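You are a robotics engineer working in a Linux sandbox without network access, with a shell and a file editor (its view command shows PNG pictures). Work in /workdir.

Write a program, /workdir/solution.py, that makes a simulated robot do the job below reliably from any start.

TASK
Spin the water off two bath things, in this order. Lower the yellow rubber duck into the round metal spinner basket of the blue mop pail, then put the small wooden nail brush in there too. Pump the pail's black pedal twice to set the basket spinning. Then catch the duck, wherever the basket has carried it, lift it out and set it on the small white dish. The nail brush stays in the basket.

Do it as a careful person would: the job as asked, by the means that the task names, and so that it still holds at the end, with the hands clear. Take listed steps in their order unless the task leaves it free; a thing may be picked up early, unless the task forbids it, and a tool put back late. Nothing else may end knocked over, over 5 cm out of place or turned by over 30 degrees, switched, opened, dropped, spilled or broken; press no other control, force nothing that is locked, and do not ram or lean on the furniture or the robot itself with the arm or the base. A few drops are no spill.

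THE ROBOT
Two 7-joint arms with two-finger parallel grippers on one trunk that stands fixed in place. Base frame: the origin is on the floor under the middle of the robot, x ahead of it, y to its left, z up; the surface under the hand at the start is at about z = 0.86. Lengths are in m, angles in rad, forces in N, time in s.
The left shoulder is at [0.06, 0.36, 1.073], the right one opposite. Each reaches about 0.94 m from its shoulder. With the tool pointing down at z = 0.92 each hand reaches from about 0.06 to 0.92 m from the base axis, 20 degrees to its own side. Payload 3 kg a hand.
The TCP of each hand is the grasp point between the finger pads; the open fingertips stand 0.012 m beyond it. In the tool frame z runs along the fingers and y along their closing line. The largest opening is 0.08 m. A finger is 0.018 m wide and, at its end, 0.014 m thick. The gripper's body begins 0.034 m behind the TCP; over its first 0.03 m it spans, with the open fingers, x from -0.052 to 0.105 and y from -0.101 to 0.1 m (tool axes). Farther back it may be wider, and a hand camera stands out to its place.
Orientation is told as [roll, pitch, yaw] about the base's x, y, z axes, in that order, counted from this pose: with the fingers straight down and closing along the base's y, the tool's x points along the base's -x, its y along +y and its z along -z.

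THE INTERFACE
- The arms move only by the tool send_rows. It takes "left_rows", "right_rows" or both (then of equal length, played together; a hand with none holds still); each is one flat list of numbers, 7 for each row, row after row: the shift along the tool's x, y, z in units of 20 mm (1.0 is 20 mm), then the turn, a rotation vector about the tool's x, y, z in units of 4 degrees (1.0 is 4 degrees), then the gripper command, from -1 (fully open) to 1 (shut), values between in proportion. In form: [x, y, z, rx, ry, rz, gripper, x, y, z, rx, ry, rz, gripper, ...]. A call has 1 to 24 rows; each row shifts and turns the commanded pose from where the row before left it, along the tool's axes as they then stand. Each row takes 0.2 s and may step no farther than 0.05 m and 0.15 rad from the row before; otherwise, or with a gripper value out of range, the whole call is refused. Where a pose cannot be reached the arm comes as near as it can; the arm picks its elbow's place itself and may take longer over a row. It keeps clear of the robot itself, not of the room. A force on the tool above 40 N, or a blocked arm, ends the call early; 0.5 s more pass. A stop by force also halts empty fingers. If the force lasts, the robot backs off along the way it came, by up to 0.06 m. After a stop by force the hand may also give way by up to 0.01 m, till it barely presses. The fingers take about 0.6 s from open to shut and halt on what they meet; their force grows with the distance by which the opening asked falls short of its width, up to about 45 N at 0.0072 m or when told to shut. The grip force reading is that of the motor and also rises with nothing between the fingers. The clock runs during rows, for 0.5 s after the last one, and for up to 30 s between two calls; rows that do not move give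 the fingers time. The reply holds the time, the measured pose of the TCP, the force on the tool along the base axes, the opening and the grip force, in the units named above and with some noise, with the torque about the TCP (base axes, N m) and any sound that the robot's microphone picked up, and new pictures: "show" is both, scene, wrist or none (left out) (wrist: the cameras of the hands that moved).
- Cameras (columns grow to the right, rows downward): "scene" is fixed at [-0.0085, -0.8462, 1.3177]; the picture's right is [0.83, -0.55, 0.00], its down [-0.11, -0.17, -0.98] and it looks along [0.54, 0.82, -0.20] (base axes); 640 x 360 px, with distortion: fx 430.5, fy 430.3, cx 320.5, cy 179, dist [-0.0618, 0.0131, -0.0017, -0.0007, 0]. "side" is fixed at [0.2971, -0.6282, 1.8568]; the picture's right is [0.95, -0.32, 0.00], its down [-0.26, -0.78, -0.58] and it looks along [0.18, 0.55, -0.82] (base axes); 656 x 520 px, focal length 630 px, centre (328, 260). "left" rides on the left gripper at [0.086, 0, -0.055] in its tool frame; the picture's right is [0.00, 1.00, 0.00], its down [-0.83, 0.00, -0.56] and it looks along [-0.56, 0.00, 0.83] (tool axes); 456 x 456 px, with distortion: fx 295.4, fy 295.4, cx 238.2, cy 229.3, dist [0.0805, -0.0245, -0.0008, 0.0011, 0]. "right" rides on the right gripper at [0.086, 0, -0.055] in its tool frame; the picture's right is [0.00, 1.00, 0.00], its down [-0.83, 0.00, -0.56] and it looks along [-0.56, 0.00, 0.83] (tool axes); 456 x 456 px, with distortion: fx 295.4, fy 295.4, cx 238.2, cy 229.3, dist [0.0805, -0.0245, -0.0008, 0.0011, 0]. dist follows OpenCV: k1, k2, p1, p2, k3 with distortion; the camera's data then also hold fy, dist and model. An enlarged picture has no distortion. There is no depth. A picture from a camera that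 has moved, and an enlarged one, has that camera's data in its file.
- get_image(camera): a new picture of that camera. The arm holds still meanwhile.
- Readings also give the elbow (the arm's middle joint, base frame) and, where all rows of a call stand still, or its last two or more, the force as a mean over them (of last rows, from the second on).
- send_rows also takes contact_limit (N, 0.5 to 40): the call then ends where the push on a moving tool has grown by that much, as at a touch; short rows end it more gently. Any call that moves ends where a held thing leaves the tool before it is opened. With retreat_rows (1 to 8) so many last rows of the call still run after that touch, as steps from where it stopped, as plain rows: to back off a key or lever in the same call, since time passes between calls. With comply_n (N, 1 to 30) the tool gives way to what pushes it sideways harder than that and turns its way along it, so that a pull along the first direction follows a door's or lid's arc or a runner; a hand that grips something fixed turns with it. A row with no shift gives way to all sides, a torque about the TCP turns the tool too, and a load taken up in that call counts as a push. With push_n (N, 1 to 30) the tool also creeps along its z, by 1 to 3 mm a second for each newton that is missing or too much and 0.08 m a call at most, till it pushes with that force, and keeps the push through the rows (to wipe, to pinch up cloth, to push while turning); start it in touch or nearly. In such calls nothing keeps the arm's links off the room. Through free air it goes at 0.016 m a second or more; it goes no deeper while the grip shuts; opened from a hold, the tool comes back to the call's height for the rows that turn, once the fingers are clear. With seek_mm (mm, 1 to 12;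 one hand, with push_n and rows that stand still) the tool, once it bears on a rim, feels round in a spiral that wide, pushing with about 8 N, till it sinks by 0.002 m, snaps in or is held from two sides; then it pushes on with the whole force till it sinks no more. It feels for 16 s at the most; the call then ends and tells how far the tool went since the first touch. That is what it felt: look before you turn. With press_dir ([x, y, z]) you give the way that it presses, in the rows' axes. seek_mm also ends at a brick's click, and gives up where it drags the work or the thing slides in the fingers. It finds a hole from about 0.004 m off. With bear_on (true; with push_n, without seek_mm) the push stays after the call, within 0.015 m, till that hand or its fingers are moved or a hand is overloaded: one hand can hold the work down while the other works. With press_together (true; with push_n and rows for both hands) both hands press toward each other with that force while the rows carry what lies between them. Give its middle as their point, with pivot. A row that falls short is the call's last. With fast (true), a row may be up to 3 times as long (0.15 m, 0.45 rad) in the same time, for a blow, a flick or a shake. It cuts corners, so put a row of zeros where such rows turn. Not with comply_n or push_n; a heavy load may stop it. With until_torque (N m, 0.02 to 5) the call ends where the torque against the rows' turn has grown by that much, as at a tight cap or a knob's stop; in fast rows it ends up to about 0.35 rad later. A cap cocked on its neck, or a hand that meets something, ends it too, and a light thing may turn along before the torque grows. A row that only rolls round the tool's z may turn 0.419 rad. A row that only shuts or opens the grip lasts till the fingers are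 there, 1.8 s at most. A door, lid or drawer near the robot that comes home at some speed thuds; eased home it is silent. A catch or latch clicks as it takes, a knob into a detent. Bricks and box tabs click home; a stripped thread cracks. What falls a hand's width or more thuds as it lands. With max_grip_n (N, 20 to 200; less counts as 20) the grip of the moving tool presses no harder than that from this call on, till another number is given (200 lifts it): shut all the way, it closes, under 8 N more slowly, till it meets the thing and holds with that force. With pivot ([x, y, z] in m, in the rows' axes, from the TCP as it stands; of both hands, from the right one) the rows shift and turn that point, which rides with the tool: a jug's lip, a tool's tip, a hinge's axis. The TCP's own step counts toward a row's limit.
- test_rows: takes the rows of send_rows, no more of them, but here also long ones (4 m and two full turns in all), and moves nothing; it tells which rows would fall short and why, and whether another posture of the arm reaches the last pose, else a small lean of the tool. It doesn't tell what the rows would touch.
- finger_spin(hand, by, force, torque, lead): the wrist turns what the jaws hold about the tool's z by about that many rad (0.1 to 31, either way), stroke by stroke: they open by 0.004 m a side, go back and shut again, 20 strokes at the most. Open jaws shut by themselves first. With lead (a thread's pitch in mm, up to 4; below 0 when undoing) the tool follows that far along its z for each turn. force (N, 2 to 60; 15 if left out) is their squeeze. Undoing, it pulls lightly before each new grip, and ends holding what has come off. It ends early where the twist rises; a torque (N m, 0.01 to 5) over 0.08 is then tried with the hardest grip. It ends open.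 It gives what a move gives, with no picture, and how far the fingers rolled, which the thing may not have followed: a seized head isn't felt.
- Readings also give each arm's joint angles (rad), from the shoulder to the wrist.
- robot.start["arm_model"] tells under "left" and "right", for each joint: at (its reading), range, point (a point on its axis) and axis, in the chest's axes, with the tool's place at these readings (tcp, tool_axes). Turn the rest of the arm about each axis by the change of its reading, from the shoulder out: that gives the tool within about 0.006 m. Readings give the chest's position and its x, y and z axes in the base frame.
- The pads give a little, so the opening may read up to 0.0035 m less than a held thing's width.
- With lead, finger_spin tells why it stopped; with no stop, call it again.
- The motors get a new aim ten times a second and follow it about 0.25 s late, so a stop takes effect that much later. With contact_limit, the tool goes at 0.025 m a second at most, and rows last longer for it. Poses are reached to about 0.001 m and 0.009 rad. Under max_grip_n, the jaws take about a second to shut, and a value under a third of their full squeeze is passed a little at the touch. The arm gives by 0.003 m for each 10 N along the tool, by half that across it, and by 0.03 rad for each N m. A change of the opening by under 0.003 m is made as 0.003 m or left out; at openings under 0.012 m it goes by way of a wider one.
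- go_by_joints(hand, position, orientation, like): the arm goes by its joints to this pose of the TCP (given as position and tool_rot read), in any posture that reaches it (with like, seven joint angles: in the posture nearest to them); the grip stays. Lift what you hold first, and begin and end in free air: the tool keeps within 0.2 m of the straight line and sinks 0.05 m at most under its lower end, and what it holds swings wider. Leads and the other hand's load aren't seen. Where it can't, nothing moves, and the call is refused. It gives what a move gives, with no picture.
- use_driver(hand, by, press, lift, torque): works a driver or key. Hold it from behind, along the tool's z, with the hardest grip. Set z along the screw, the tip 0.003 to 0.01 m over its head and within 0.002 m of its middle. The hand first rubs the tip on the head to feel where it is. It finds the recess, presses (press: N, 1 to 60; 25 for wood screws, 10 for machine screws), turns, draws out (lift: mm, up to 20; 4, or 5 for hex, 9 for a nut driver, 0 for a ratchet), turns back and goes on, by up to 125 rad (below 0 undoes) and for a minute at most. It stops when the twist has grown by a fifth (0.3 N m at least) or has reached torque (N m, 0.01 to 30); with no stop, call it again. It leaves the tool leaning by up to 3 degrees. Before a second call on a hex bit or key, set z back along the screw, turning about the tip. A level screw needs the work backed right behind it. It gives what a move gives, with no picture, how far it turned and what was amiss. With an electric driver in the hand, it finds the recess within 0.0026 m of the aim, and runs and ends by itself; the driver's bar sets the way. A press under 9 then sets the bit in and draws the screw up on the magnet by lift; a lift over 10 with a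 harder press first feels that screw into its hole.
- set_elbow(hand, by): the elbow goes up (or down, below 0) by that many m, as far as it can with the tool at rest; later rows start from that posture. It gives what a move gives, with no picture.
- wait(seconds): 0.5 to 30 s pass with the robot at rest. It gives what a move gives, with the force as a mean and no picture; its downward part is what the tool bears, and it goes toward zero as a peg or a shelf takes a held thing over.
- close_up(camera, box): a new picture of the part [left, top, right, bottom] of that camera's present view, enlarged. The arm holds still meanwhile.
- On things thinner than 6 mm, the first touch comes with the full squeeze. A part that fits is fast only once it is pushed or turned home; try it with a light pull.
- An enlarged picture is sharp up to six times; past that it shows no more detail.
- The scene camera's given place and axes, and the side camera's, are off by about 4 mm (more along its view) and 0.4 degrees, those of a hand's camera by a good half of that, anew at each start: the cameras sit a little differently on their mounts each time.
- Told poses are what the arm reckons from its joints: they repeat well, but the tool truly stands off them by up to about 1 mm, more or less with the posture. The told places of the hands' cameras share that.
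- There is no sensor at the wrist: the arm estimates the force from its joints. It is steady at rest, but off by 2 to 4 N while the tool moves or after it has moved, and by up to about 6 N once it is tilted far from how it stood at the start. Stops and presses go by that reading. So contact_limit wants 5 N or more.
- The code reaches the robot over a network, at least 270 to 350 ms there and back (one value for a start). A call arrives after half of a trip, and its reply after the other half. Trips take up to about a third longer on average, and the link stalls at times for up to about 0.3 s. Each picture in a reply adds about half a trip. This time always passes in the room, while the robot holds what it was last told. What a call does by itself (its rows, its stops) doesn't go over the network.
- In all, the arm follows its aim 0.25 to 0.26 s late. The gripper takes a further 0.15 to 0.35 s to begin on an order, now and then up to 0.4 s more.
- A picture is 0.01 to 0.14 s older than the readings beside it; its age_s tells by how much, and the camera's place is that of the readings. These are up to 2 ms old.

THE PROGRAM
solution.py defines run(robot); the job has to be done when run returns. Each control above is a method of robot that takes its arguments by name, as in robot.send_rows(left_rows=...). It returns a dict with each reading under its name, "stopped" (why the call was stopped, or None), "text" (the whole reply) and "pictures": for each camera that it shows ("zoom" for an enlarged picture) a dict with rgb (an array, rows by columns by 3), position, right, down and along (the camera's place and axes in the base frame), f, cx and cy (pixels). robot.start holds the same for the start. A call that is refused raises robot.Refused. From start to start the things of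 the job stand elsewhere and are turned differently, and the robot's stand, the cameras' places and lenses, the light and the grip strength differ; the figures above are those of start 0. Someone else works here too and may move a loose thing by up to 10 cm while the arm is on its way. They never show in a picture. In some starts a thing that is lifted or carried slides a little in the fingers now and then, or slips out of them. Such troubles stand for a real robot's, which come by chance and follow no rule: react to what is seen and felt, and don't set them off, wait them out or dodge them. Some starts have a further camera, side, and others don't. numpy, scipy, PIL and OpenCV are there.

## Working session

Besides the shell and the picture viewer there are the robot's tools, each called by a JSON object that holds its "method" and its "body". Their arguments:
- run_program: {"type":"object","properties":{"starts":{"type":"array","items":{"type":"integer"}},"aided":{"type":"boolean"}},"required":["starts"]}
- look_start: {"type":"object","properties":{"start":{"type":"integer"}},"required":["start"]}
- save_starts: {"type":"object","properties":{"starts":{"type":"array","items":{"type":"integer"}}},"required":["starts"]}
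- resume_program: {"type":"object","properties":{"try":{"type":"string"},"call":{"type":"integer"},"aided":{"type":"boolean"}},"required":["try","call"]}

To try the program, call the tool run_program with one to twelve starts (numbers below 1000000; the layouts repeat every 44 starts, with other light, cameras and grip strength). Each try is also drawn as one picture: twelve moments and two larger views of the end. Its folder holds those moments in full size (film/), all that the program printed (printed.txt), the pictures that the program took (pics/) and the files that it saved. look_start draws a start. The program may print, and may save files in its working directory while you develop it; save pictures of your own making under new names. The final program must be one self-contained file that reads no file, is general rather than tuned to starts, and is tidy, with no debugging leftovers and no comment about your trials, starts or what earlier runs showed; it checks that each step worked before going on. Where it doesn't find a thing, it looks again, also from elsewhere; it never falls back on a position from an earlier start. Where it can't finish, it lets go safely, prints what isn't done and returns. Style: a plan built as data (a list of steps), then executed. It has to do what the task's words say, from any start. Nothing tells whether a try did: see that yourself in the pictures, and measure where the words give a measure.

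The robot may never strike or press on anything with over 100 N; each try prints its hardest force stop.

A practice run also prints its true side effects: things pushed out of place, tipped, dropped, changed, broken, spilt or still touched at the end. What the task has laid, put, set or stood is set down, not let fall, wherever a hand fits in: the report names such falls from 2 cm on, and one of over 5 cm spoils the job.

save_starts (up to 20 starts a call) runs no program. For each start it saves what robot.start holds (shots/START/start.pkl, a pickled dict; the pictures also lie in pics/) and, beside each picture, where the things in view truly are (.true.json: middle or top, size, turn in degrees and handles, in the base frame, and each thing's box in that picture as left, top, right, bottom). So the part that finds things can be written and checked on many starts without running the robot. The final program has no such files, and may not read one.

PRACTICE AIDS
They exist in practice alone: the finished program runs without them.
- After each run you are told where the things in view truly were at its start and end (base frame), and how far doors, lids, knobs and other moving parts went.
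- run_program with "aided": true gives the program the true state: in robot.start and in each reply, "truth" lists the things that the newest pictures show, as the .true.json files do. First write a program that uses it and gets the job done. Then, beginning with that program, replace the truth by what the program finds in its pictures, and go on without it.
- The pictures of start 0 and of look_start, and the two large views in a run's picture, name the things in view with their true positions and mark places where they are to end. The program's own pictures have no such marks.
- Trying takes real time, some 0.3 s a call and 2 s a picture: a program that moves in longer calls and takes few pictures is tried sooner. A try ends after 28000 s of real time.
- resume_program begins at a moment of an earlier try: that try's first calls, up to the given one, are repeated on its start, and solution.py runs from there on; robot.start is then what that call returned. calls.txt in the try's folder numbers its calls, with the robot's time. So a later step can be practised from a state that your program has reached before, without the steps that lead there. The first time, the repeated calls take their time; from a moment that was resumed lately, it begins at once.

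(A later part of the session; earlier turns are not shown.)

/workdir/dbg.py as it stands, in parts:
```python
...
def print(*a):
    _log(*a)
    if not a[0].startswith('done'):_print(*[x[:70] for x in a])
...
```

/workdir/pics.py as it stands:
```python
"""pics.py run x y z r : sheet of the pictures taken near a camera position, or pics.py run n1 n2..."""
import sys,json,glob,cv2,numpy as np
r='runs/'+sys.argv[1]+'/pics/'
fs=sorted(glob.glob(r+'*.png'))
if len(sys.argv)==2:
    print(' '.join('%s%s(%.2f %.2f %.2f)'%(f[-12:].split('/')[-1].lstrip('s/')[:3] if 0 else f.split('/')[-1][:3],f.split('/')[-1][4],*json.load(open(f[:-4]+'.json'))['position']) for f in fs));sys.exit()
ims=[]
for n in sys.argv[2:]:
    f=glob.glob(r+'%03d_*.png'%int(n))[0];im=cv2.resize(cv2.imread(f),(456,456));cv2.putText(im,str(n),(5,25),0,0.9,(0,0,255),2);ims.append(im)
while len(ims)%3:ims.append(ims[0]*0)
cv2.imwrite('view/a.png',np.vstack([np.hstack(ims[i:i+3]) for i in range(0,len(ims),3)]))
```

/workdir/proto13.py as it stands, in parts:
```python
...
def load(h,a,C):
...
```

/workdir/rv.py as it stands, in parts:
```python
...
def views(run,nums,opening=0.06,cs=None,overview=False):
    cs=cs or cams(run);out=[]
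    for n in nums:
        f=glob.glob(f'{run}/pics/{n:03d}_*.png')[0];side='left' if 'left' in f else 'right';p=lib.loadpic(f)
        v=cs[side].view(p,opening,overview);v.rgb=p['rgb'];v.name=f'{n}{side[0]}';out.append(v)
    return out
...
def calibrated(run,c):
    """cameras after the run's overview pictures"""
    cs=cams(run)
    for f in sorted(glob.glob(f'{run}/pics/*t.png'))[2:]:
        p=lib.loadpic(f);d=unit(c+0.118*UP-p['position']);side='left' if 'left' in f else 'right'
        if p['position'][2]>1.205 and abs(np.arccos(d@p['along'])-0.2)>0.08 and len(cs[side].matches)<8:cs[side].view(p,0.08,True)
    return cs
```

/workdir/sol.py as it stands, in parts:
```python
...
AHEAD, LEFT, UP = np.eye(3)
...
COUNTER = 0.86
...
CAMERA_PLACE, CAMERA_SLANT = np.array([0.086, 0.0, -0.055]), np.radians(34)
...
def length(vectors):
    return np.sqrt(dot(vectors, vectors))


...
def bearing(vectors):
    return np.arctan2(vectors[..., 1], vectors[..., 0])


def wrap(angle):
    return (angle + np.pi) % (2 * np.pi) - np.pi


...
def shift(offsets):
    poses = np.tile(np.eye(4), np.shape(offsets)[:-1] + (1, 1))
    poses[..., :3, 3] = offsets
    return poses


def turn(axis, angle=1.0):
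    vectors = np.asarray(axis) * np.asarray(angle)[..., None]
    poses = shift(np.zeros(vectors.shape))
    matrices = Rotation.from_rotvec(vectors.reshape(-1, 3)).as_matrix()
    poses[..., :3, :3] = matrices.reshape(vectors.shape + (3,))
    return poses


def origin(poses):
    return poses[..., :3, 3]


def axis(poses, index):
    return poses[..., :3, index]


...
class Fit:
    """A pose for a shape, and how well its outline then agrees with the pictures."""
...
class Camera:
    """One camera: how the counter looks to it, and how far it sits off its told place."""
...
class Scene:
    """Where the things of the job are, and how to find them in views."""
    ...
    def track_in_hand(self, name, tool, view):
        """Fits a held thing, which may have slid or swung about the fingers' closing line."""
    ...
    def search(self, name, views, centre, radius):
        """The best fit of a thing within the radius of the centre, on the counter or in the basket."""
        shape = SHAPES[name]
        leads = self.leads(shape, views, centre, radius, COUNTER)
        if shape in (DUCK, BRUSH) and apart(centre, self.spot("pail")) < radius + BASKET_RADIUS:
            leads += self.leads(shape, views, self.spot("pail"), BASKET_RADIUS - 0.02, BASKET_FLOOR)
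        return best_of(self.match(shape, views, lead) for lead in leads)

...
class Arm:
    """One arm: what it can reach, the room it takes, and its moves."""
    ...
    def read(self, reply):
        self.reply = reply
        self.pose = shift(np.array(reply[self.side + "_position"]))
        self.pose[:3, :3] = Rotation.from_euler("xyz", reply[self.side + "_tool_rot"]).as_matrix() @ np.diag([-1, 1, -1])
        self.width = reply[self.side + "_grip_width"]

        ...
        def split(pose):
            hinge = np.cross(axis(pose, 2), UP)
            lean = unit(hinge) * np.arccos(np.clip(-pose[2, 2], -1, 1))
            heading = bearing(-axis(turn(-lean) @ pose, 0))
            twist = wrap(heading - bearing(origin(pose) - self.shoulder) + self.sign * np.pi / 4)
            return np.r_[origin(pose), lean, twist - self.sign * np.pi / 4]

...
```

```bash
cd /workdir; grep -B12 -A3 "met something" runs/027_start35/log.txt | cut -c1-190 | grep -v "mount\|transfer"; echo; grep -B5 "^SB" runs/027_start35/log.txt | cut -c1-170 | grep -v "mount\|transfer\|TEXT"; grep "NOTE duck" runs/027_start35/log.txt | tail -13 | head -4| cut -c1-170; python3 pics.py 027_start35 | tr ')' '\n' | awk '{printf "%s ", $0}' | tail -c 2300 | head -c 1500
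```

```text
 182.1 #44  track 0.44 duck (0.496 0.182 0.860) yaw -51 up 1.00 ERR -1.3 -1.3 -0.5 yaw -0 tilt 0
 185.9 #45  fingers (0.0,) 0.0414 18.5
 188.1 #46  in hand 0.52 duck (0.496 0.184 0.886) yaw -48 up 1.00 ERR -0.0 -1.2 0.7 yaw 3 tilt 0 held [-0.016   0.0004  0.056 ]
 188.1 #46  setting right c1.0 (0.459 -0.121 1.034) head 120 lean 0.00 span 0.41 tw 0.8 op 0.057 aside None thing [-0.025  0.043  0.118]
 188.1 #46  haul 2:d0.16,r0.29,z0.96 17:d0.13,r0.02,z1.19 0.0s
 194.3 #48  in hand 0.53 duck (0.460 -0.125 1.138) yaw -59 up 1.00 ERR 1.7 -5.0 6.4 yaw 4 tilt 5 held [-0.0086  0.0008  0.052 ]
 194.3 #48  track 0.77 pail (0.479 -0.151 0.861) yaw -0 up 1.00 ERR -1.4 -1.0
 194.3 #48  setting right c1.6 (0.459 -0.121 1.036) head 120 lean 0.15 span 0.41 tw 0.8 op 0.057 aside None thing [-0.026  0.043  0.126]
 194.3 #48  haul 5:d0.13,r0.02,z1.19 0.0s
 197.9 #50   TEXT right hand out of reach, approached as far as the arm can: row 1
 203.0 #51   STOP stopped in row 4 (right hand): the force on the tool changed by as much as was asked; the commanded pose now l
 203.0 #51   off right [ 2.4 -3.9 39.3] 0.010 span 0.422 tw 0.78 [0.225, -0.272, 0.232, 2.3, 0.237, 1.121, -1.747] [1.1, -1.7, 0.4]
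lower the duck into the basket: the hand met something on its way down; trying again
 204.5 #52  setting right c1.7 (0.442 -0.150 1.036) head 180 lean 0.15 span 0.42 tw 1.9 op 0.057 aside None thing [-0.05  -0.001  0.126]
 204.5 #52  haul 13:d0.12,r0.02,z1.19 0.0s
 208.2 #53  in hand 0.49 duck (0.433 -0.151 1.139) yaw -0 up 0.99 ERR 3.9 -1.8 3.5 yaw 3 tilt 9 held [-0.0145  0.0005  0.0528]

 576.3 #161  lower to 0.070 left -0.0006
 576.3 #161  track 0.40 duck (0.453 -0.181 0.978) yaw -41 up 1.00 ERR 1.2 -1.0 -0.5 yaw -1 tilt 0
 580.3 #162  lower to 0.000 left 0.0003
 580.3 #162  track 0.11 duck (0.453 -0.182 0.978) yaw -39 up 1.00 ERR 0.8 -1.8 -0.5 yaw 1 tilt 0
SB the duck is no longer where it was
--
 610.8 #169  lower to 0.070 left -0.0001
 610.8 #169  track 0.39 duck (0.453 -0.181 0.978) yaw -41 up 1.00 ERR 1.3 -1.4 -0.5 yaw -1 tilt 0
 614.8 #170  lower to 0.000 left -0.0001
 614.8 #170  track 0.12 duck (0.452 -0.183 0.978) yaw -37 up 1.00 ERR 0.2 -2.9 -0.5 yaw 3 tilt 0
SB the duck is no longer where it was
--
 634.0 #176  lower to 0.070 left -0.0007
 634.0 #176  track 0.41 duck (0.453 -0.181 0.978) yaw -41 up 1.00 ERR 1.3 -1.1 -0.5 yaw -1 tilt 0
 638.0 #177  lower to 0.000 left 0.0005
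 638.0 #177  track 0.12 duck (0.453 -0.182 0.978) yaw -39 up 1.00 ERR 0.7 -2.4 -0.5 yaw 1 tilt 0
SB the duck is no longer where it was
 689.7 #192 NOTE duck (0.454 -0.166 0.978) yaw -53 up 1.00 ERR 0.5 -0.2 -0.5 yaw -1 tilt 0 score 0.51 edge 0 0.141
 730.0 #203 NOTE duck (0.496 -0.198 0.985) yaw -129 up 0.91 ERR 1.1 -0.1 0.5 yaw -5 tilt 28 score 0.37 edge 0 0.141
 740.6 #205 NOTE duck (0.495 -0.199 0.986) yaw -129 up 0.90 ERR 0.2 -1.8 0.1 yaw -5 tilt 28 score 0.38 edge 0 0.140
 757.3 #208 NOTE duck (0.496 -0.198 0.986) yaw -129 up 0.90 ERR 1.0 -0.2 0.3 yaw -5 tilt 28 score 0.36 edge 0 0.140
.38 1.27  016r(0.48 0.19 1.25  017r(0.47 0.04 1.25  019r(0.60 -0.03 1.26  021r(0.64 0.11 1.25  027l(0.39 0.15 1.25  029l(0.39 0.05 1.25  033l(0.52 0.14 1.01  035l(0.52 0.14 0.94  038l(0.52 0.14 0.97  042l(0.49 0.24 0.99  045l(0.46 0.23 0.97  052l(0.55 0.26 1.25  053l(0.59 0.13 1.25  064r(0.57 0.11 1.04  066r(0.56 0.10 0.97  068r(0.56 0.11 1.00  071r(0.51 -0.21 1.24  074r(0.51 -0.21 1.14  077r(0.55 -0.15 1.23  080r(0.53 -0.15 1.11  086r(0.55 -0.15 1.25  087r(0.48 -0.23 1.25  089r(0.45 0.03 1.25  090r(0.49 0.17 1.25  098l(0.39 0.18 1.03  099l(0.40 0.17 0.96  102l(0.39 0.18 0.98  104l(0.47 -0.08 1.22  108l(0.47 -0.08 1.08  113l(0.46 -0.08 1.25  115l(0.55 -0.13 1.25  122r(0.53 -0.15 1.16  123r(0.53 -0.15 1.09  126r(0.53 -0.15 1.11  130r(0.50 -0.22 1.25  131r(0.41 -0.17 1.25  137l(0.52 -0.11 1.16  139l(0.51 -0.12 1.09  141l(0.51 -0.11 1.11  145l(0.46 -0.08 1.25  146l(0.55 -0.13 1.25  150l(0.52 -0.11 1.16  151l(0.52 -0.12 1.09  153l(0.52 -0.12 1.11  158l(0.52 -0.22 1.25  160l(0.41 -0.17 1.25  165l(0.53 -0.12 1.14  166l(0.53 -0.12 1.08  168l(0.53 -0.12 1.10  172l(0.46 -0.08 1.25  174l(0.55 -0.11 1.25  177l(0.53 -0.12 1.16  178l(0.52 -0.12 1.09  180l(0.53 -0.12 1.11  185l(0.52 -0.22 1.25  187l(0.41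 -0.17 1.25  190l(0.51 -0.10 1.16  192l(0.51 -0.10 1.09  194l(0.51 -0.10 1.11  198l(0.46 -0.08 1.25  199l(0.55 -0.11 1.25  203l(0.49 -0.09 1.15  204l(0.48 -0.10 1.08  206l(0.52 -0.22 1.25  208l(0.41 -0.17 1.25  212l(0.48 -0.09 1.15  213l(0.48 -0.10 1.08  215l(0.46 -0.08 1.25  216l(0.55 -0.1
```

```bash
cd /workdir; python3 rv.py 027_start35 yellow 68 71 74 203 204 192; cp view/a.png view/c.png
```

```text
Traceback (most recent call last):
  File "/workdir/rv.py", line 26, in <module>
    vs=views(sys.argv[1],[int(x) for x in sys.argv[3:]]);ims=[]
  File "/workdir/rv.py", line 10, in views
    cs=cs or cams(run);out=[]
             ~~~~^^^^^
  File "/workdir/rv.py", line 7, in cams
    c=Camera();c.view(lib.loadpic(f'{run}/pics/000_{side}.png'),0.08,True);out[side]=c
                      ~~~~~~~~~~~^^^^^^^^^^^^^^^^^^^^^^^^^^^^^^
  File "/workdir/lib.py", line 12, in loadpic
    c=json.load(open(path[:-4]+'.json'))
                ~~~~^^^^^^^^^^^^^^^^^^^
FileNotFoundError: [Errno 2] No such file or directory: '027_start35/pics/000_left.json'
```

View /workdir/view/c.png

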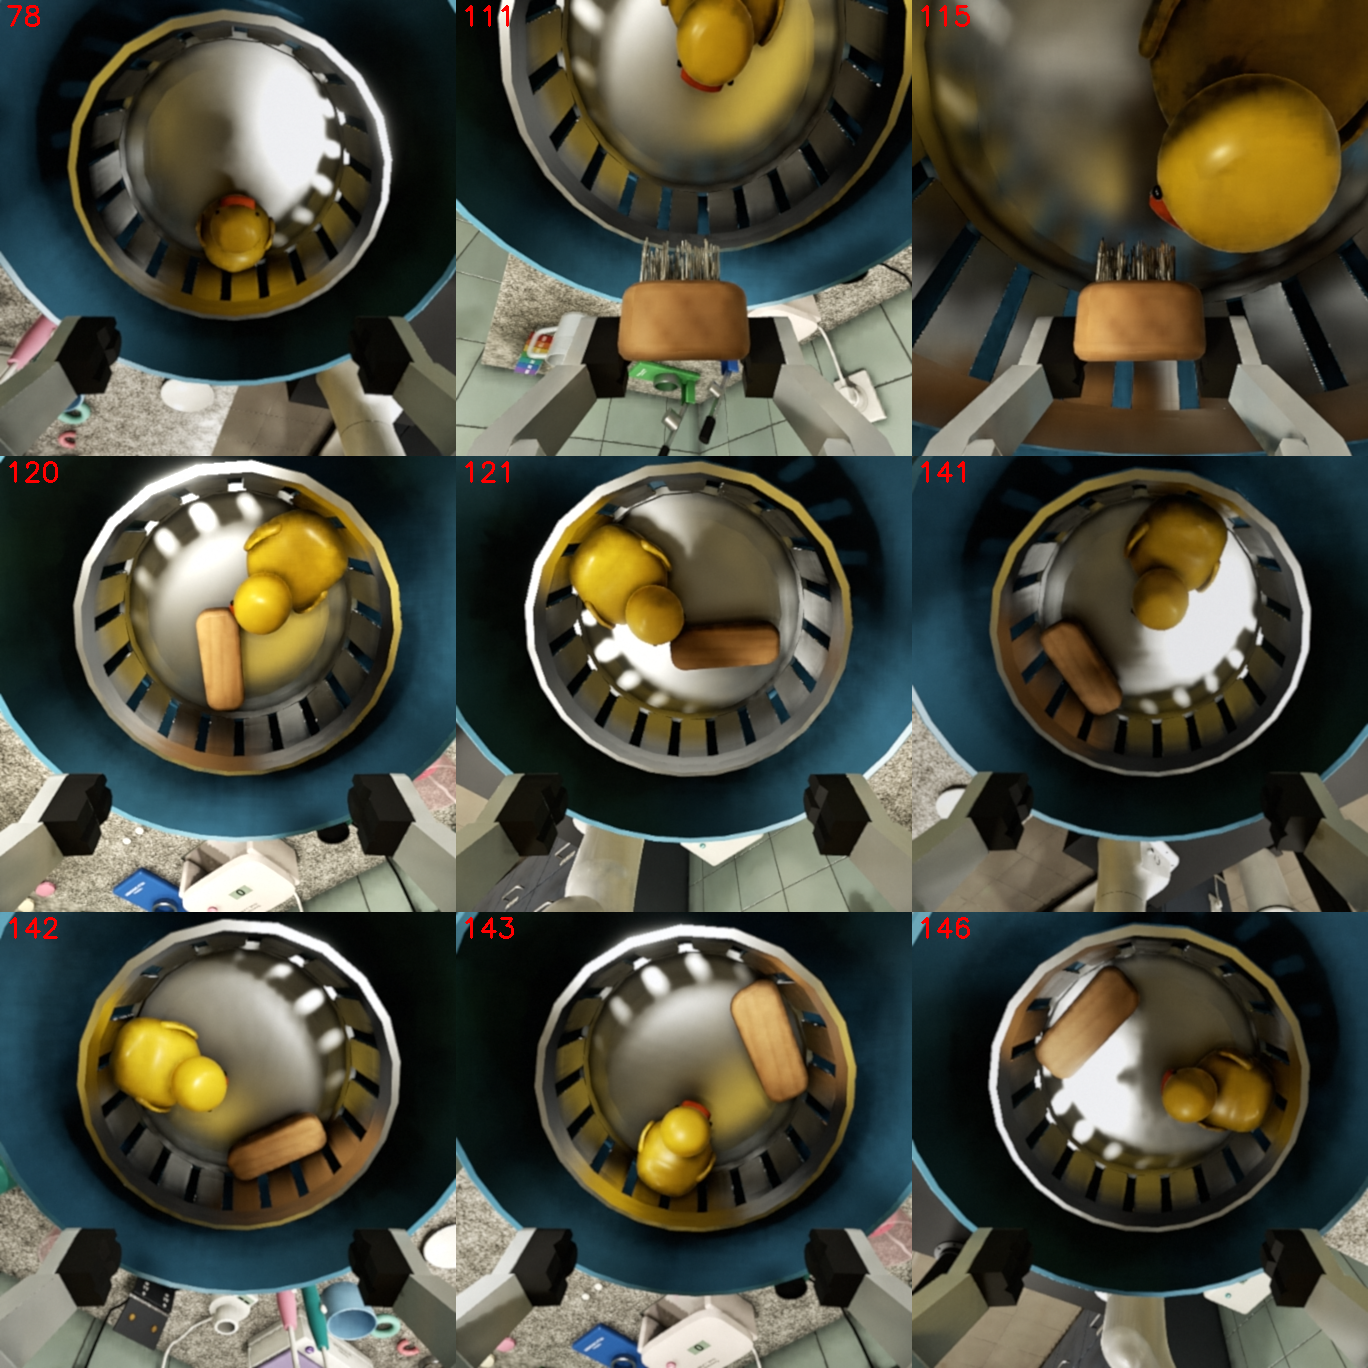

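```bash
cd /workdir; rm view/*.png; python3 rv.py runs/027_start35 yellow 68 71 74 203 204 192 && ls view
```

```text
a.png
a.txt
b.txt
t12a.txt
t12b.txt
```

View /workdir/view/a.png

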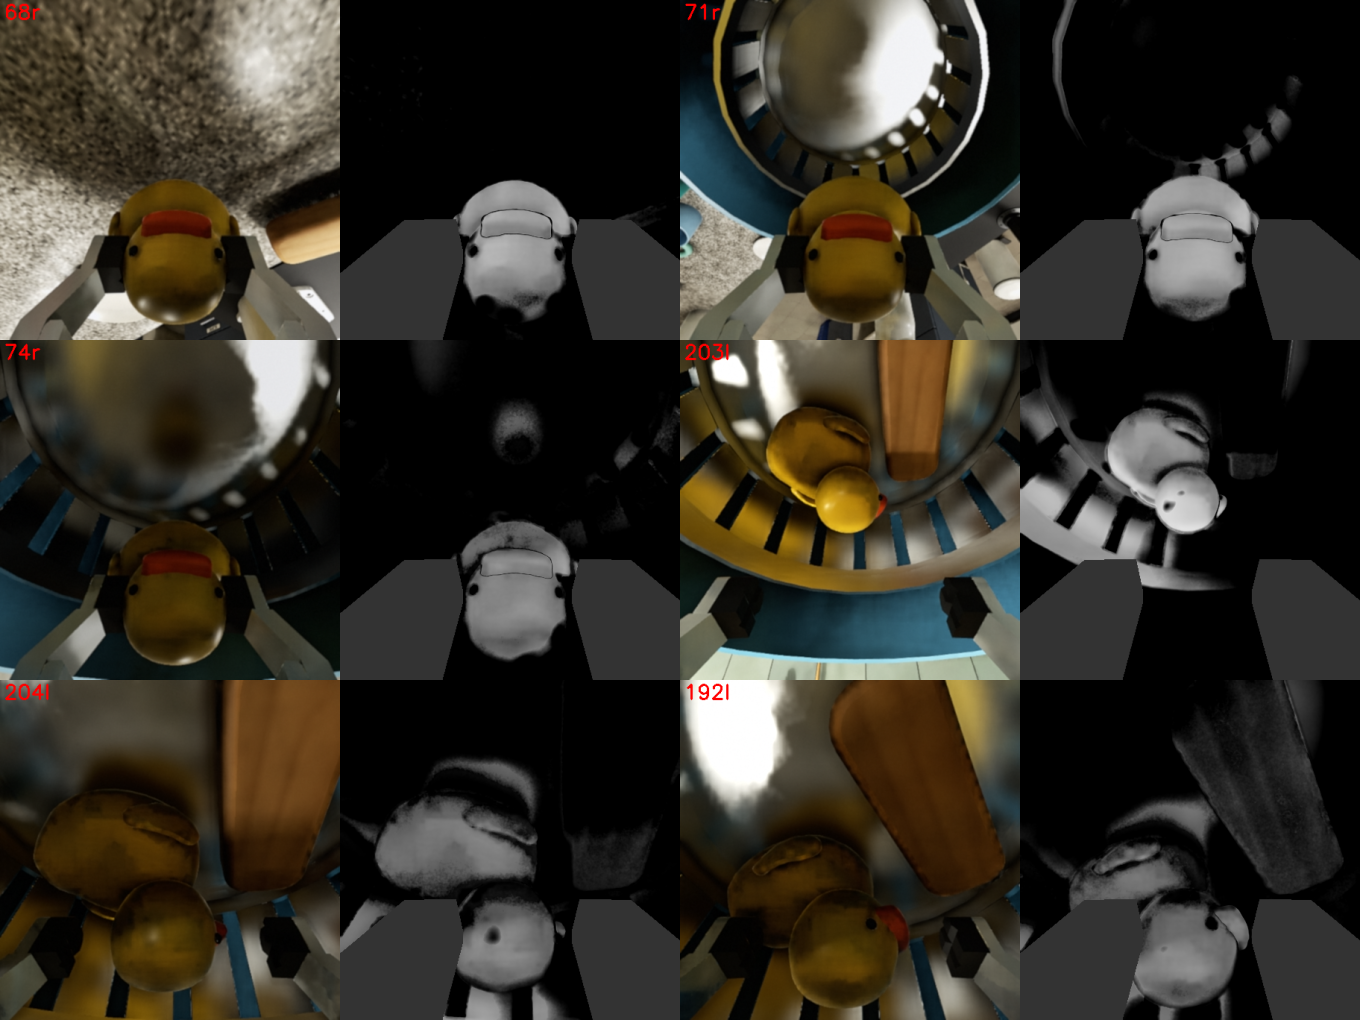

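```bash
cd /workdir; cat t29.py; ls runs/027_start35 runs/027_start35/pics | head -20; sed -n 44,50p runs/027_start35/calls.txt | cut -c1-220; cat runs/027_start35/pics/071_right.json | head -c 900; grep -h "in hand" runs/02[67]*/log.txt | grep -c .
```

```text
"""in-hand replay"""
from rv import *
import time
def tool_of(v):
    along=np.array([-np.sin(CAMERA_SLANT),0,np.cos(CAMERA_SLANT)]);c=shift(CAMERA_PLACE);c[:3,:3]=np.c_[LEFT,np.cross(along,LEFT),along]
    return v.told@np.linalg.inv(c)
run='runs/025_start23';sc=Scene();ims=[]
def rest(name,x,y,yaw):return shift(np.array([x,y,COUNTER+SHAPES[name].rests[0][1]]))@turn(UP,np.radians(yaw))
for name,pose,grip,nums,op in (('duck',rest('duck',0.759,0.588,-31),62,(64,67,71),0.046),('duck',rest('duck',0.884,0.264,-55),41,(44,45,49),0.046),('brush',rest('brush',0.714,0.177,-21),87,(90,91,95),0.035)):
    cs=cams(run);views(run,[2,4,5,17,19,20,22,24],0.08,cs,True);g=views(run,[grip],op,cs)[0];held=np.linalg.inv(tool_of(g))@pose;h0=held
    for v in views(run,nums,op,cs):
        tool=tool_of(v);sc.poses={name:tool@held};t=time.time();f=sc.track_in_hand(name,tool,v);held=np.linalg.inv(tool)@f.pose
        print(v.name,'%.2f'%f.score,placed(f.pose,np.array([[0,0,0.0375*(name=='duck')]]))[0].round(4),'yaw %.0f tilt %.0f'%(np.degrees(bearing(axis(f.pose,0))),np.degrees(np.arccos(f.pose[2,2]))),origin(held).round(4),np.degrees(Rotation.from_matrix(held[:3,:3]@h0[:3,:3].T).as_rotvec()).round(0),'%.2fs'%(time.time()-t))
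        im=bgr(v);draw(v,sc,SHAPES[name],f.pose,im);ims.append(im)
sheet(ims,3,h=380)
runs/027_start35:
calls.txt
film
film.png
log.txt
pics
printed.txt
solution.py

runs/027_start35/pics:
000_left.json
000_left.png
000_right.json
000_right.png
000_scene.json
000_scene.png
000_side.json
000_side.png
002_left.json
002_left.png
44 182.1 s send_rows
45 185.9 s send_rows
46 188.1 s send_rows
47 189.8 s send_rows
48 194.3 s send_rows
49 196.7 s send_rows
50 197.9 s set_elbow
{"position": [0.508, -0.2067, 1.2441], "right": [-0.8668, -0.4986, 0.002], "down": [-0.4116, 0.7179, 0.5614], "along": [-0.2813, 0.4858, -0.8276], "f": 295.4, "cx": 238.2, "cy": 229.3, "fy": 295.4, "dist": [0.0805, -0.0245, -0.0008, 0.0011, 0], "model": "radial", "age_s": 0.026}93
```

```bash
cd /workdir; cat > t31.py <<'EOF'
"""dataset of in-hand views"""
import rv,lib,glob,re,sys,pickle,json
from sol import *
def tool_of(told):
    along=np.array([-np.sin(CAMERA_SLANT),0,np.cos(CAMERA_SLANT)]);c=shift(CAMERA_PLACE);c[:3,:3]=np.c_[LEFT,np.cross(along,LEFT),along]
    return told@np.linalg.inv(c)
def told(f):
    p=json.load(open(f[:-4]+'.json'));t=shift(np.array(p['position']));t[:3,:3]=np.c_[p['right'],p['down'],p['along']];return t
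N=r'([-.\d]+)'
for run in sys.argv[1:]:
    L=open(f'runs/{run}/log.txt').read().split('\n');run_='runs/'+run
    c=np.array([*map(float,re.findall(r'NOTE pail \(([-.\d]+) ([-.\d]+)','\n'.join(L))[-1]),COUNTER])
    cs=rv.calibrated(run_,c);fs=sorted(glob.glob(run_+'/pics/*t.png'))[2:];tools=[tool_of(told(f)) for f in fs]
    at=0;out=[];tracks=[];cur=None
    for l in L:
        m=re.search(r'track [.\d]+ (duck|brush) \(%s %s %s\) yaw %s up %s'%((N,)*5),l)
        if m:tracks.append(m.groups())
        m=re.search(r'fingers \(0.0,\) %s'%N,l)
        if m:width=float(m[1]);cur=None
        m=re.search(r'in hand [.\d]+ (duck|brush) \(%s %s %s\) yaw %s up %s ERR %s %s %s yaw %s tilt %s held \[(.*)\]'%((N,)*10),l)
        if not m:continue
        name=m[1];o=np.array(m.groups()[1:4],float);held=np.array(m[12].split(),float)
        k=next((k for k in range(at,len(fs)) if length(origin(np.linalg.inv(tools[k])@shift(o))-held)<0.0015),None)
        if k is None:print('no pic',l[:60]);continue
        at=k+1
        if cur is None:
            t=tracks[-2];up=float(t[5])
            pose=shift((np.array(t[1:4],float)+np.array(tracks[-1][1:4],float))/2)@turn(UP,np.radians(float(t[4])))
            cur=dict(name=name,run=run,held=np.linalg.inv(tools[k-1])@pose,views=[],ok=up>0.99);out.append(cur)
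        v=rv.views(run_,[int(fs[k].split('/')[-1][:3])],width,cs)[0];del v.rgb
        v.maps={k_:m_ for k_,m_ in v.maps.items() if k_ in('yellow','orange','wood')}
        mount=v.camera.mount;v.camera=Camera();v.camera.mount=mount
        up=float(m[6]);yaw=np.radians(float(m[5]))
        # estimated centre: replay is not exact, so store what is needed to get the truth
        cur['views'].append(dict(view=v,tool=tools[k],o=o,up=up,yaw=yaw,err=np.array(m.groups()[6:9],float)/1e3,eyaw=float(m[10]),tilt=float(m[11]),line=l))
    out=[x for x in out if x['ok']]
    # the truth's centre needs the estimate's full pose: replay the present tracker
    sc=Scene()
    for x in out:
        held=x['held']
        for e in x['views']:
            sc.poses={x['name']:e['tool']@held};f=sc.track_in_hand(x['name'],e['tool'],e['view']);held=np.linalg.inv(e['tool'])@f.pose
            e['truth']=e['o']+axis(f.pose,2)*0.0375*(x['name']=='duck')-e['err'];e['replay']=length(origin(f.pose)-e['o'])
    pickle.dump(out,open(f'/tmp/ih_{run}.pkl','wb'));print(run,len(out),sum(len(x['views']) for x in out))
EOF
python3 t31.py 026_start35 026_start9 026_start13 027_start0 027_start35 > a.out & python3 t31.py 026_start8 026_start29 026_start40 027_start13 > b.out; wait; cat a.out b.out
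cat > t32.py <<'EOF'
import glob,pickle,sys
from sol import *
D=[x for f in sorted(glob.glob('/tmp/ih_*.pkl')) for x in pickle.load(open(f,'rb'))]
def none(sc,name,tool,view):return Fit(1,sc.poses[name])
def ev(fn,verbose=False):
    sc=Scene();E={'duck':[],'brush':[]}
    for x in D:
        held=x['held'];n=x['name']
        for e in x['views']:
            tool=e['tool'];sc.poses={n:tool@held};f=fn(sc,n,tool,e['view'])
            if f.likely:held=np.linalg.inv(tool)@f.pose
            p=tool@held;d=(origin(p)+axis(p,2)*0.0375*(n=='duck')-e['truth'])@tool[:3,:3]*1e3
            dt=np.degrees(np.arccos(min(1,p[2,2])))-e['tilt'];dy=np.degrees(wrap(2*(bearing(axis(p,0))-e['yaw']))/2)+e['eyaw']
            E[n].append([*d,dt,dy])
            if verbose and length(d)>verbose:print(x['run'],e['view'].name,n,d.round(1),'tilt %.0f yaw %.0f score %.2f'%(dt,dy,f.score),'rep %.1f'%(e['replay']*1e3))
    for n in E:
        a=np.array(E[n]);print(' ',n,len(a),'mean',a.mean(0).round(1),'rms',np.sqrt((a**2).mean(0)).round(1),'max',abs(a).max(0).round(1))
if __name__=='__main__':
    print('none');ev(none,5)
    print('now');ev(Scene.track_in_hand,6)
EOF
python3 t32.py
```

```text
no pic  115.0 #25  in hand 0.33 duck (0.499 0.176 0.906) yaw -44 up
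no pic  258.8 #66  in hand 0.45 brush (0.400 0.123 0.905) yaw 74 up
no pic  304.4 #79  in hand 0.38 brush (0.606 0.160 0.900) yaw 158 u
no pic  311.1 #81  in hand 0.45 brush (0.495 -0.187 1.161) yaw 124 
026_start35 2 3
no pic   94.9 #21  in hand 0.55 duck (0.782 0.113 0.889) yaw 159 up
no pic  107.0 #24  in hand 0.47 duck (0.709 -0.142 1.143) yaw -33 u
no pic  189.9 #46  in hand 0.51 brush (0.717 0.341 0.904) yaw -171 
no pic  378.8 #103  in hand 0.20 duck (0.777 -0.125 0.997) yaw -151
no pic  387.0 #105  in hand 0.39 duck (0.714 0.484 0.911) yaw -119 
026_start9 2 3
no pic   89.7 #20  in hand 0.58 duck (0.614 -0.024 1.134) yaw -134 
no pic  146.2 #37  in hand 0.26 brush (0.525 0.191 0.894) yaw -169 
no pic  152.8 #39  in hand 0.35 brush (0.545 -0.065 1.159) yaw -170
no pic  322.2 #88  in hand 0.66 duck (0.554 0.373 0.911) yaw -136 u
026_start13 3 3
no pic  153.8 #34  in hand 0.49 duck (0.508 -0.215 1.128) yaw 20 up
no pic  456.1 #107  in hand 0.32 brush (0.452 0.079 0.900) yaw -95 
no pic  514.4 #124  in hand 0.31 duck (0.485 -0.223 0.998) yaw 18 u
no pic  590.0 #147  in hand 0.31 duck (0.510 -0.192 1.016) yaw 47 u
no pic  697.6 #181  in hand 0.32 duck (0.479 -0.195 0.997) yaw 5 up
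no pic  739.6 #193  in hand 0.35 duck (0.479 -0.198 0.996) yaw 3 up
no pic  810.3 #215  in hand 0.20 duck (0.495 -0.236 0.999) yaw 4 up
no pic  872.0 #229  in hand 0.65 duck (0.569 0.388 0.913) yaw 89 up
027_start0 6 6
no pic  113.8 #24  in hand 0.34 duck (0.553 0.063 0.887) yaw -55 up
no pic  121.7 #27  in hand 0.33 duck (0.532 0.173 0.905) yaw -45 up
no pic  284.0 #73  in hand 0.55 brush (0.394 0.125 0.902) yaw 88 up
no pic  290.7 #75  in hand 0.59 brush (0.487 -0.153 1.166) yaw 105 
no pic  400.4 #106  in hand 0.29 duck (0.437 -0.173 0.998) yaw -14 
no pic  477.8 #130  in hand 0.27 duck (0.435 -0.172 1.006) yaw -9 u
no pic  510.5 #141  in hand 0.33 duck (0.439 -0.169 0.998) yaw -11 
no pic  553.2 #153  in hand 0.23 duck (0.438 -0.173 0.999) yaw -23 
no pic  678.5 #187  in hand 0.28 duck (0.453 -0.178 1.000) yaw -38 
no pic  710.7 #198  in hand 0.27 duck (0.456 -0.162 1.000) yaw -52 
027_start35 3 5
no pic  109.9 #25  in hand 0.52 duck (0.805 0.309 0.883) yaw 81 up 
no pic  112.1 #26  in hand 0.53 duck (0.740 0.231 0.906) yaw 74 up 
no pic  156.0 #41  in hand 0.63 duck (0.739 0.230 0.882) yaw 75 up 
no pic  164.2 #43  in hand 0.50 duck (0.704 -0.089 1.125) yaw -29 u
no pic  230.7 #61  in hand 0.53 brush (0.640 0.298 0.901) yaw -112 
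no pic  432.6 #120  in hand 0.58 duck (0.778 0.490 0.912) yaw 44 up
026_start8 3 4
no pic  110.9 #24  in hand 0.50 duck (0.496 0.569 0.885) yaw -2 up 
no pic  155.5 #36  in hand 0.52 duck (0.519 0.596 0.882) yaw 28 up 
no pic  157.7 #37  in hand 0.57 duck (0.436 0.655 0.905) yaw 29 up 
no pic  205.9 #52  in hand 0.43 duck (0.438 0.651 0.883) yaw 29 up 
no pic  211.9 #54  in hand 0.42 duck (0.584 0.408 1.136) yaw 2 up 0
no pic  273.8 #71  in hand 0.68 brush (0.214 0.717 0.901) yaw -159 
no pic  281.4 #73  in hand 0.71 brush (0.651 0.409 1.160) yaw 180 u
no pic  385.6 #107  in hand 0.60 duck (0.667 0.447 0.998) yaw -129 
no pic  431.0 #119  in hand 0.29 duck (0.662 0.401 1.007) yaw -58 u
no pic  439.9 #121  in hand 0.42 duck (0.118 0.833 0.909) yaw 6 up 
026_start29 0 0
no pic   78.0 #17  in hand 0.53 duck (0.616 -0.499 0.893) yaw 149 u
no pic  148.2 #38  in hand 0.52 brush (0.433 -0.611 1.164) yaw -151
no pic  244.1 #69  in hand 0.45 duck (0.426 -0.678 0.998) yaw 105 u
026_start40 3 3
no pic  257.5 #65  in hand 0.56 duck (0.616 -0.025 0.998) yaw -136 
no pic  373.2 #100  in hand 0.50 duck (0.631 -0.043 0.998) yaw -117
no pic  416.6 #113  in hand 0.58 duck (0.607 -0.038 0.998) yaw -124
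no pic  448.4 #124  in hand 0.24 duck (0.583 -0.022 1.002) yaw -141
no pic  496.2 #137  in hand 0.31 duck (0.561 -0.023 0.997) yaw -170
no pic  577.5 #161  in hand 0.26 duck (0.587 -0.043 0.998) yaw 178 
no pic  584.8 #163  in hand 0.30 duck (0.563 0.378 0.910) yaw -133 
027_start13 5 7
none
026_start13 61l brush [  84.6 -257.7  185. ] tilt -11 yaw -12 score 1.00 rep 312.5
026_start13 113l duck [7.5 2.5 2.1] tilt -14 yaw 2 score 1.00 rep 0.9
026_start40 29r duck [-0.5  2.4 27.1] tilt 1 yaw -0 score 1.00 rep 31.4
026_start40 97r duck [-18.   -1.6  21.8] tilt -6 yaw -6 score 1.00 rep 22.0
026_start8 86l brush [ 0.9 -0.  24.4] tilt 0 yaw 1 score 1.00 rep 11.9
026_start9 68l brush [-0.7  0.1 27.4] tilt -0 yaw -0 score 1.00 rep 8.6
  duck 23 mean [-0.5  0.6  1.8 -0.9 -0.1] rms [4.4 1.2 7.3 3.3 2.7] max [18.   2.5 27.1 13.5  7. ]
  brush 11 mean [  7.1 -23.1  21.6  -1.   -1.2] rms [25.5 77.7 56.9  3.5  3.8] max [ 84.6 257.7 185.   11.5  12.3]
now
026_start13 61l brush [  84.6 -257.7  185. ] tilt -11 yaw -12 score 0.00 rep 312.5
026_start35 66r duck [ 2.8  1.3 -5.4] tilt 1 yaw 1 score 0.47 rep 10.2
026_start35 69r duck [ 4.6  1.4 -7.5] tilt 1 yaw 2 score 0.47 rep 4.9
026_start40 29r duck [-13.3   1.8  20.1] tilt -0 yaw -2 score 0.35 rep 31.4
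026_start40 97r duck [-17.8  -0.2  11.8] tilt 5 yaw -2 score 0.23 rep 22.0
026_start8 86l brush [ 1.7  0.6 10.5] tilt 13 yaw 0 score 0.28 rep 11.9
026_start8 153l duck [ 0.6  1.8 -6.6] tilt 2 yaw -4 score 0.31 rep 15.2
026_start9 68l brush [5.9 0.9 6.9] tilt 23 yaw -1 score 0.28 rep 8.6
027_start0 199l duck [-3.2  2.9  5.6] tilt 0 yaw 3 score 0.33 rep 1.2
027_start0 213l duck [-3.1  1.   6.1] tilt 1 yaw 4 score 0.26 rep 0.6
027_start13 102l duck [-2.7  0.2  5.6] tilt 1 yaw 1 score 0.52 rep 0.4
027_start13 185l duck [-5.4  0.5  4.5] tilt 2 yaw 1 score 0.30 rep 1.2
027_start35 71r duck [ 6.2  0.6 -8.1] tilt -3 yaw 2 score 0.52 rep 2.0
027_start35 77r duck [ 4.6  1.7 -7.4] tilt 1 yaw 1 score 0.51 rep 3.6
  duck 23 mean [-1.7  0.8  2.2  1.2  0.4] rms [5.6 1.2 7.1 2.  2.1] max [17.8  2.9 20.1  5.1  4.5]
  brush 11 mean [  8.7 -23.1  17.8   3.1  -1.8] rms [25.6 77.7 55.9  8.8  3.9] max [ 84.6 257.7 185.   22.8  12.3]
```

```bash
cd /workdir; python3 - <<'EOF'
s=open('t31.py').read()
s=s.replace("tools=[tool_of(told(f)) for f in fs]","""d,_=lib.load(run.split('start')[1]);r=type('R',(),{})();r.start=d
    rel={s:np.linalg.inv(told(f'{run_}/pics/000_{s}.png'))@Arm(r,s).pose for s in('left','right')};print(origin(np.linalg.inv(rel['left'])).round(4))
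    tools=[told(f)@rel['left' if 'left' in f else 'right'] for f in fs]""").replace('<0.0015','<0.002')
open('t31.py','w').write(s)
EOF
python3 t31.py 026_start35 026_start9 026_start13 027_start0 027_start35 > a.out & python3 t31.py 026_start8 026_start29 026_start40 027_start13 > b.out; wait; cat a.out b.out; python3 t32.py
```

```text
[ 0.0859 -0.0005 -0.0534]
026_start35 4 7
[ 0.0863  0.0002 -0.0533]
026_start9 4 8
[ 0.0858 -0.0001 -0.0534]
026_start13 3 7
[ 0.0859 -0.0004 -0.0532]
027_start0 10 12
[ 0.0859 -0.0005 -0.0534]
027_start35 11 15
[ 0.0861 -0.0003 -0.0532]
026_start8 5 10
[ 0.0854 -0.0003 -0.053 ]
026_start29 6 10
[ 0.0853 -0.0001 -0.0533]
026_start40 3 6
[ 0.0858 -0.0001 -0.0534]
027_start13 11 14
none
026_start13 52l brush [ 2.6 -5.8 -0.3] tilt -0 yaw -16 score 1.00 rep 6.6
026_start13 55l brush [ 2.2 -6.3 -0.6] tilt 0 yaw -17 score 1.00 rep 8.3
026_start13 61l brush [ 4.4 -6.4  1.5] tilt 5 yaw -15 score 1.00 rep 2.5
026_start13 113l duck [7.5 2.5 2.1] tilt -14 yaw 2 score 1.00 rep 0.8
026_start13 117l duck [8.3 2.1 1.3] tilt 7 yaw 3 score 1.00 rep 2.2
026_start29 154l duck [-5.  -1.3  4.6] tilt -22 yaw 19 score 1.00 rep 1.3
026_start29 156l duck [-4.  -0.3  5. ] tilt -21 yaw 17 score 1.00 rep 0.3
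027_start35 102l brush [-1.2  6.1 -0.2] tilt 0 yaw -15 score 1.00 rep 0.6
027_start35 104l brush [-0.1  8.  -0.4] tilt -0 yaw -16 score 1.00 rep 0.7
027_start35 126r duck [-16.5   3.   -4.2] tilt -0 yaw 7 score 1.00 rep 30.5
  duck 66 mean [-0.4  0.4  0.1 -1.1  0. ] rms [3.1 1.1 1.2 4.5 3.9] max [16.5  3.   5.  22.  18.9]
  brush 23 mean [-0.2 -0.  -0.2 -0.2 -3.5] rms [1.6 3.1 1.1 2.  7.5] max [ 4.4  8.   3.3  6.4 17.2]
now
026_start13 52l brush [-1.  -6.2  7.3] tilt 4 yaw -17 score 0.26 rep 6.6
026_start13 61l brush [-8.1 -0.4  6.4] tilt -1 yaw -2 score 0.44 rep 2.5
026_start29 140l duck [-3.1  0.2  5.8] tilt 3 yaw -0 score 0.60 rep 0.8
026_start35 66r duck [ 2.8  1.3 -5.4] tilt 1 yaw 1 score 0.47 rep 10.2
026_start35 69r duck [ 4.   1.5 -6.3] tilt 1 yaw 2 score 0.49 rep 3.6
026_start35 111l brush [-8.5  2.9  7.5] tilt -1 yaw 5 score 0.41 rep 2.6
026_start40 94r duck [-4.7  1.1  6. ] tilt 1 yaw -2 score 0.45 rep 1.3
026_start8 153l duck [ 0.6  1.8 -6.6] tilt 2 yaw -4 score 0.31 rep 15.2
026_start8 155l duck [ 1.3  0.6 -6.5] tilt 2 yaw -4 score 0.48 rep 11.6
026_start9 36l duck [ 4.4 -0.2 -6.3] tilt -2 yaw -0 score 0.44 rep 4.9
027_start0 162l duck [-3.3 -0.9  6. ] tilt 1 yaw -2 score 0.32 rep 1.7
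027_start0 199l duck [-3.2  2.9  5.6] tilt 0 yaw 3 score 0.33 rep 1.3
027_start0 213l duck [-3.2  1.1  6.1] tilt 1 yaw 4 score 0.26 rep 0.5
027_start0 224l duck [-4.   1.6  6.2] tilt 1 yaw 0 score 0.31 rep 1.1
027_start0 238l duck [-4.7  2.4  5.3] tilt -1 yaw 3 score 0.34 rep 2.0
027_start0 261l duck [-7.2  0.6  5.7] tilt 2 yaw -1 score 0.20 rep 0.8
027_start13 102l duck [-2.7  0.2  5.6] tilt 1 yaw 1 score 0.52 rep 0.4
027_start13 145l duck [-2.5  1.4  5.5] tilt 1 yaw 1 score 0.58 rep 0.9
027_start13 185l duck [-5.5  0.5  4.5] tilt 2 yaw 1 score 0.30 rep 1.2
027_start13 199l duck [-3.4  0.8  5.2] tilt 3 yaw 0 score 0.26 rep 0.3
027_start13 201l duck [-4.2  0.4  4.8] tilt 3 yaw 1 score 0.29 rep 0.6
027_start35 71r duck [ 6.2  0.6 -8. ] tilt -3 yaw 2 score 0.52 rep 2.0
027_start35 77r duck [ 4.7  1.7 -7.4] tilt 1 yaw 2 score 0.50 rep 3.6
027_start35 126r duck [-28.    4.6 -13.7] tilt 24 yaw 10 score 0.32 rep 30.5
027_start35 141l duck [-3.  -0.9  6. ] tilt -1 yaw -2 score 0.29 rep 0.3
027_start35 180l duck [-2.4  0.1  5.9] tilt 1 yaw -2 score 0.31 rep 0.4
  duck 66 mean [-1.7  0.5  1.9  0.9  0.4] rms [4.6 1.2 4.7 4.4 4.6] max [28.   4.6 13.7 24.  23. ]
  brush 23 mean [-0.6 -0.1  0.4  1.1 -1.7] rms [2.7 2.  3.1 1.6 5. ] max [ 8.5  6.2  7.5  4.1 17.3]
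```

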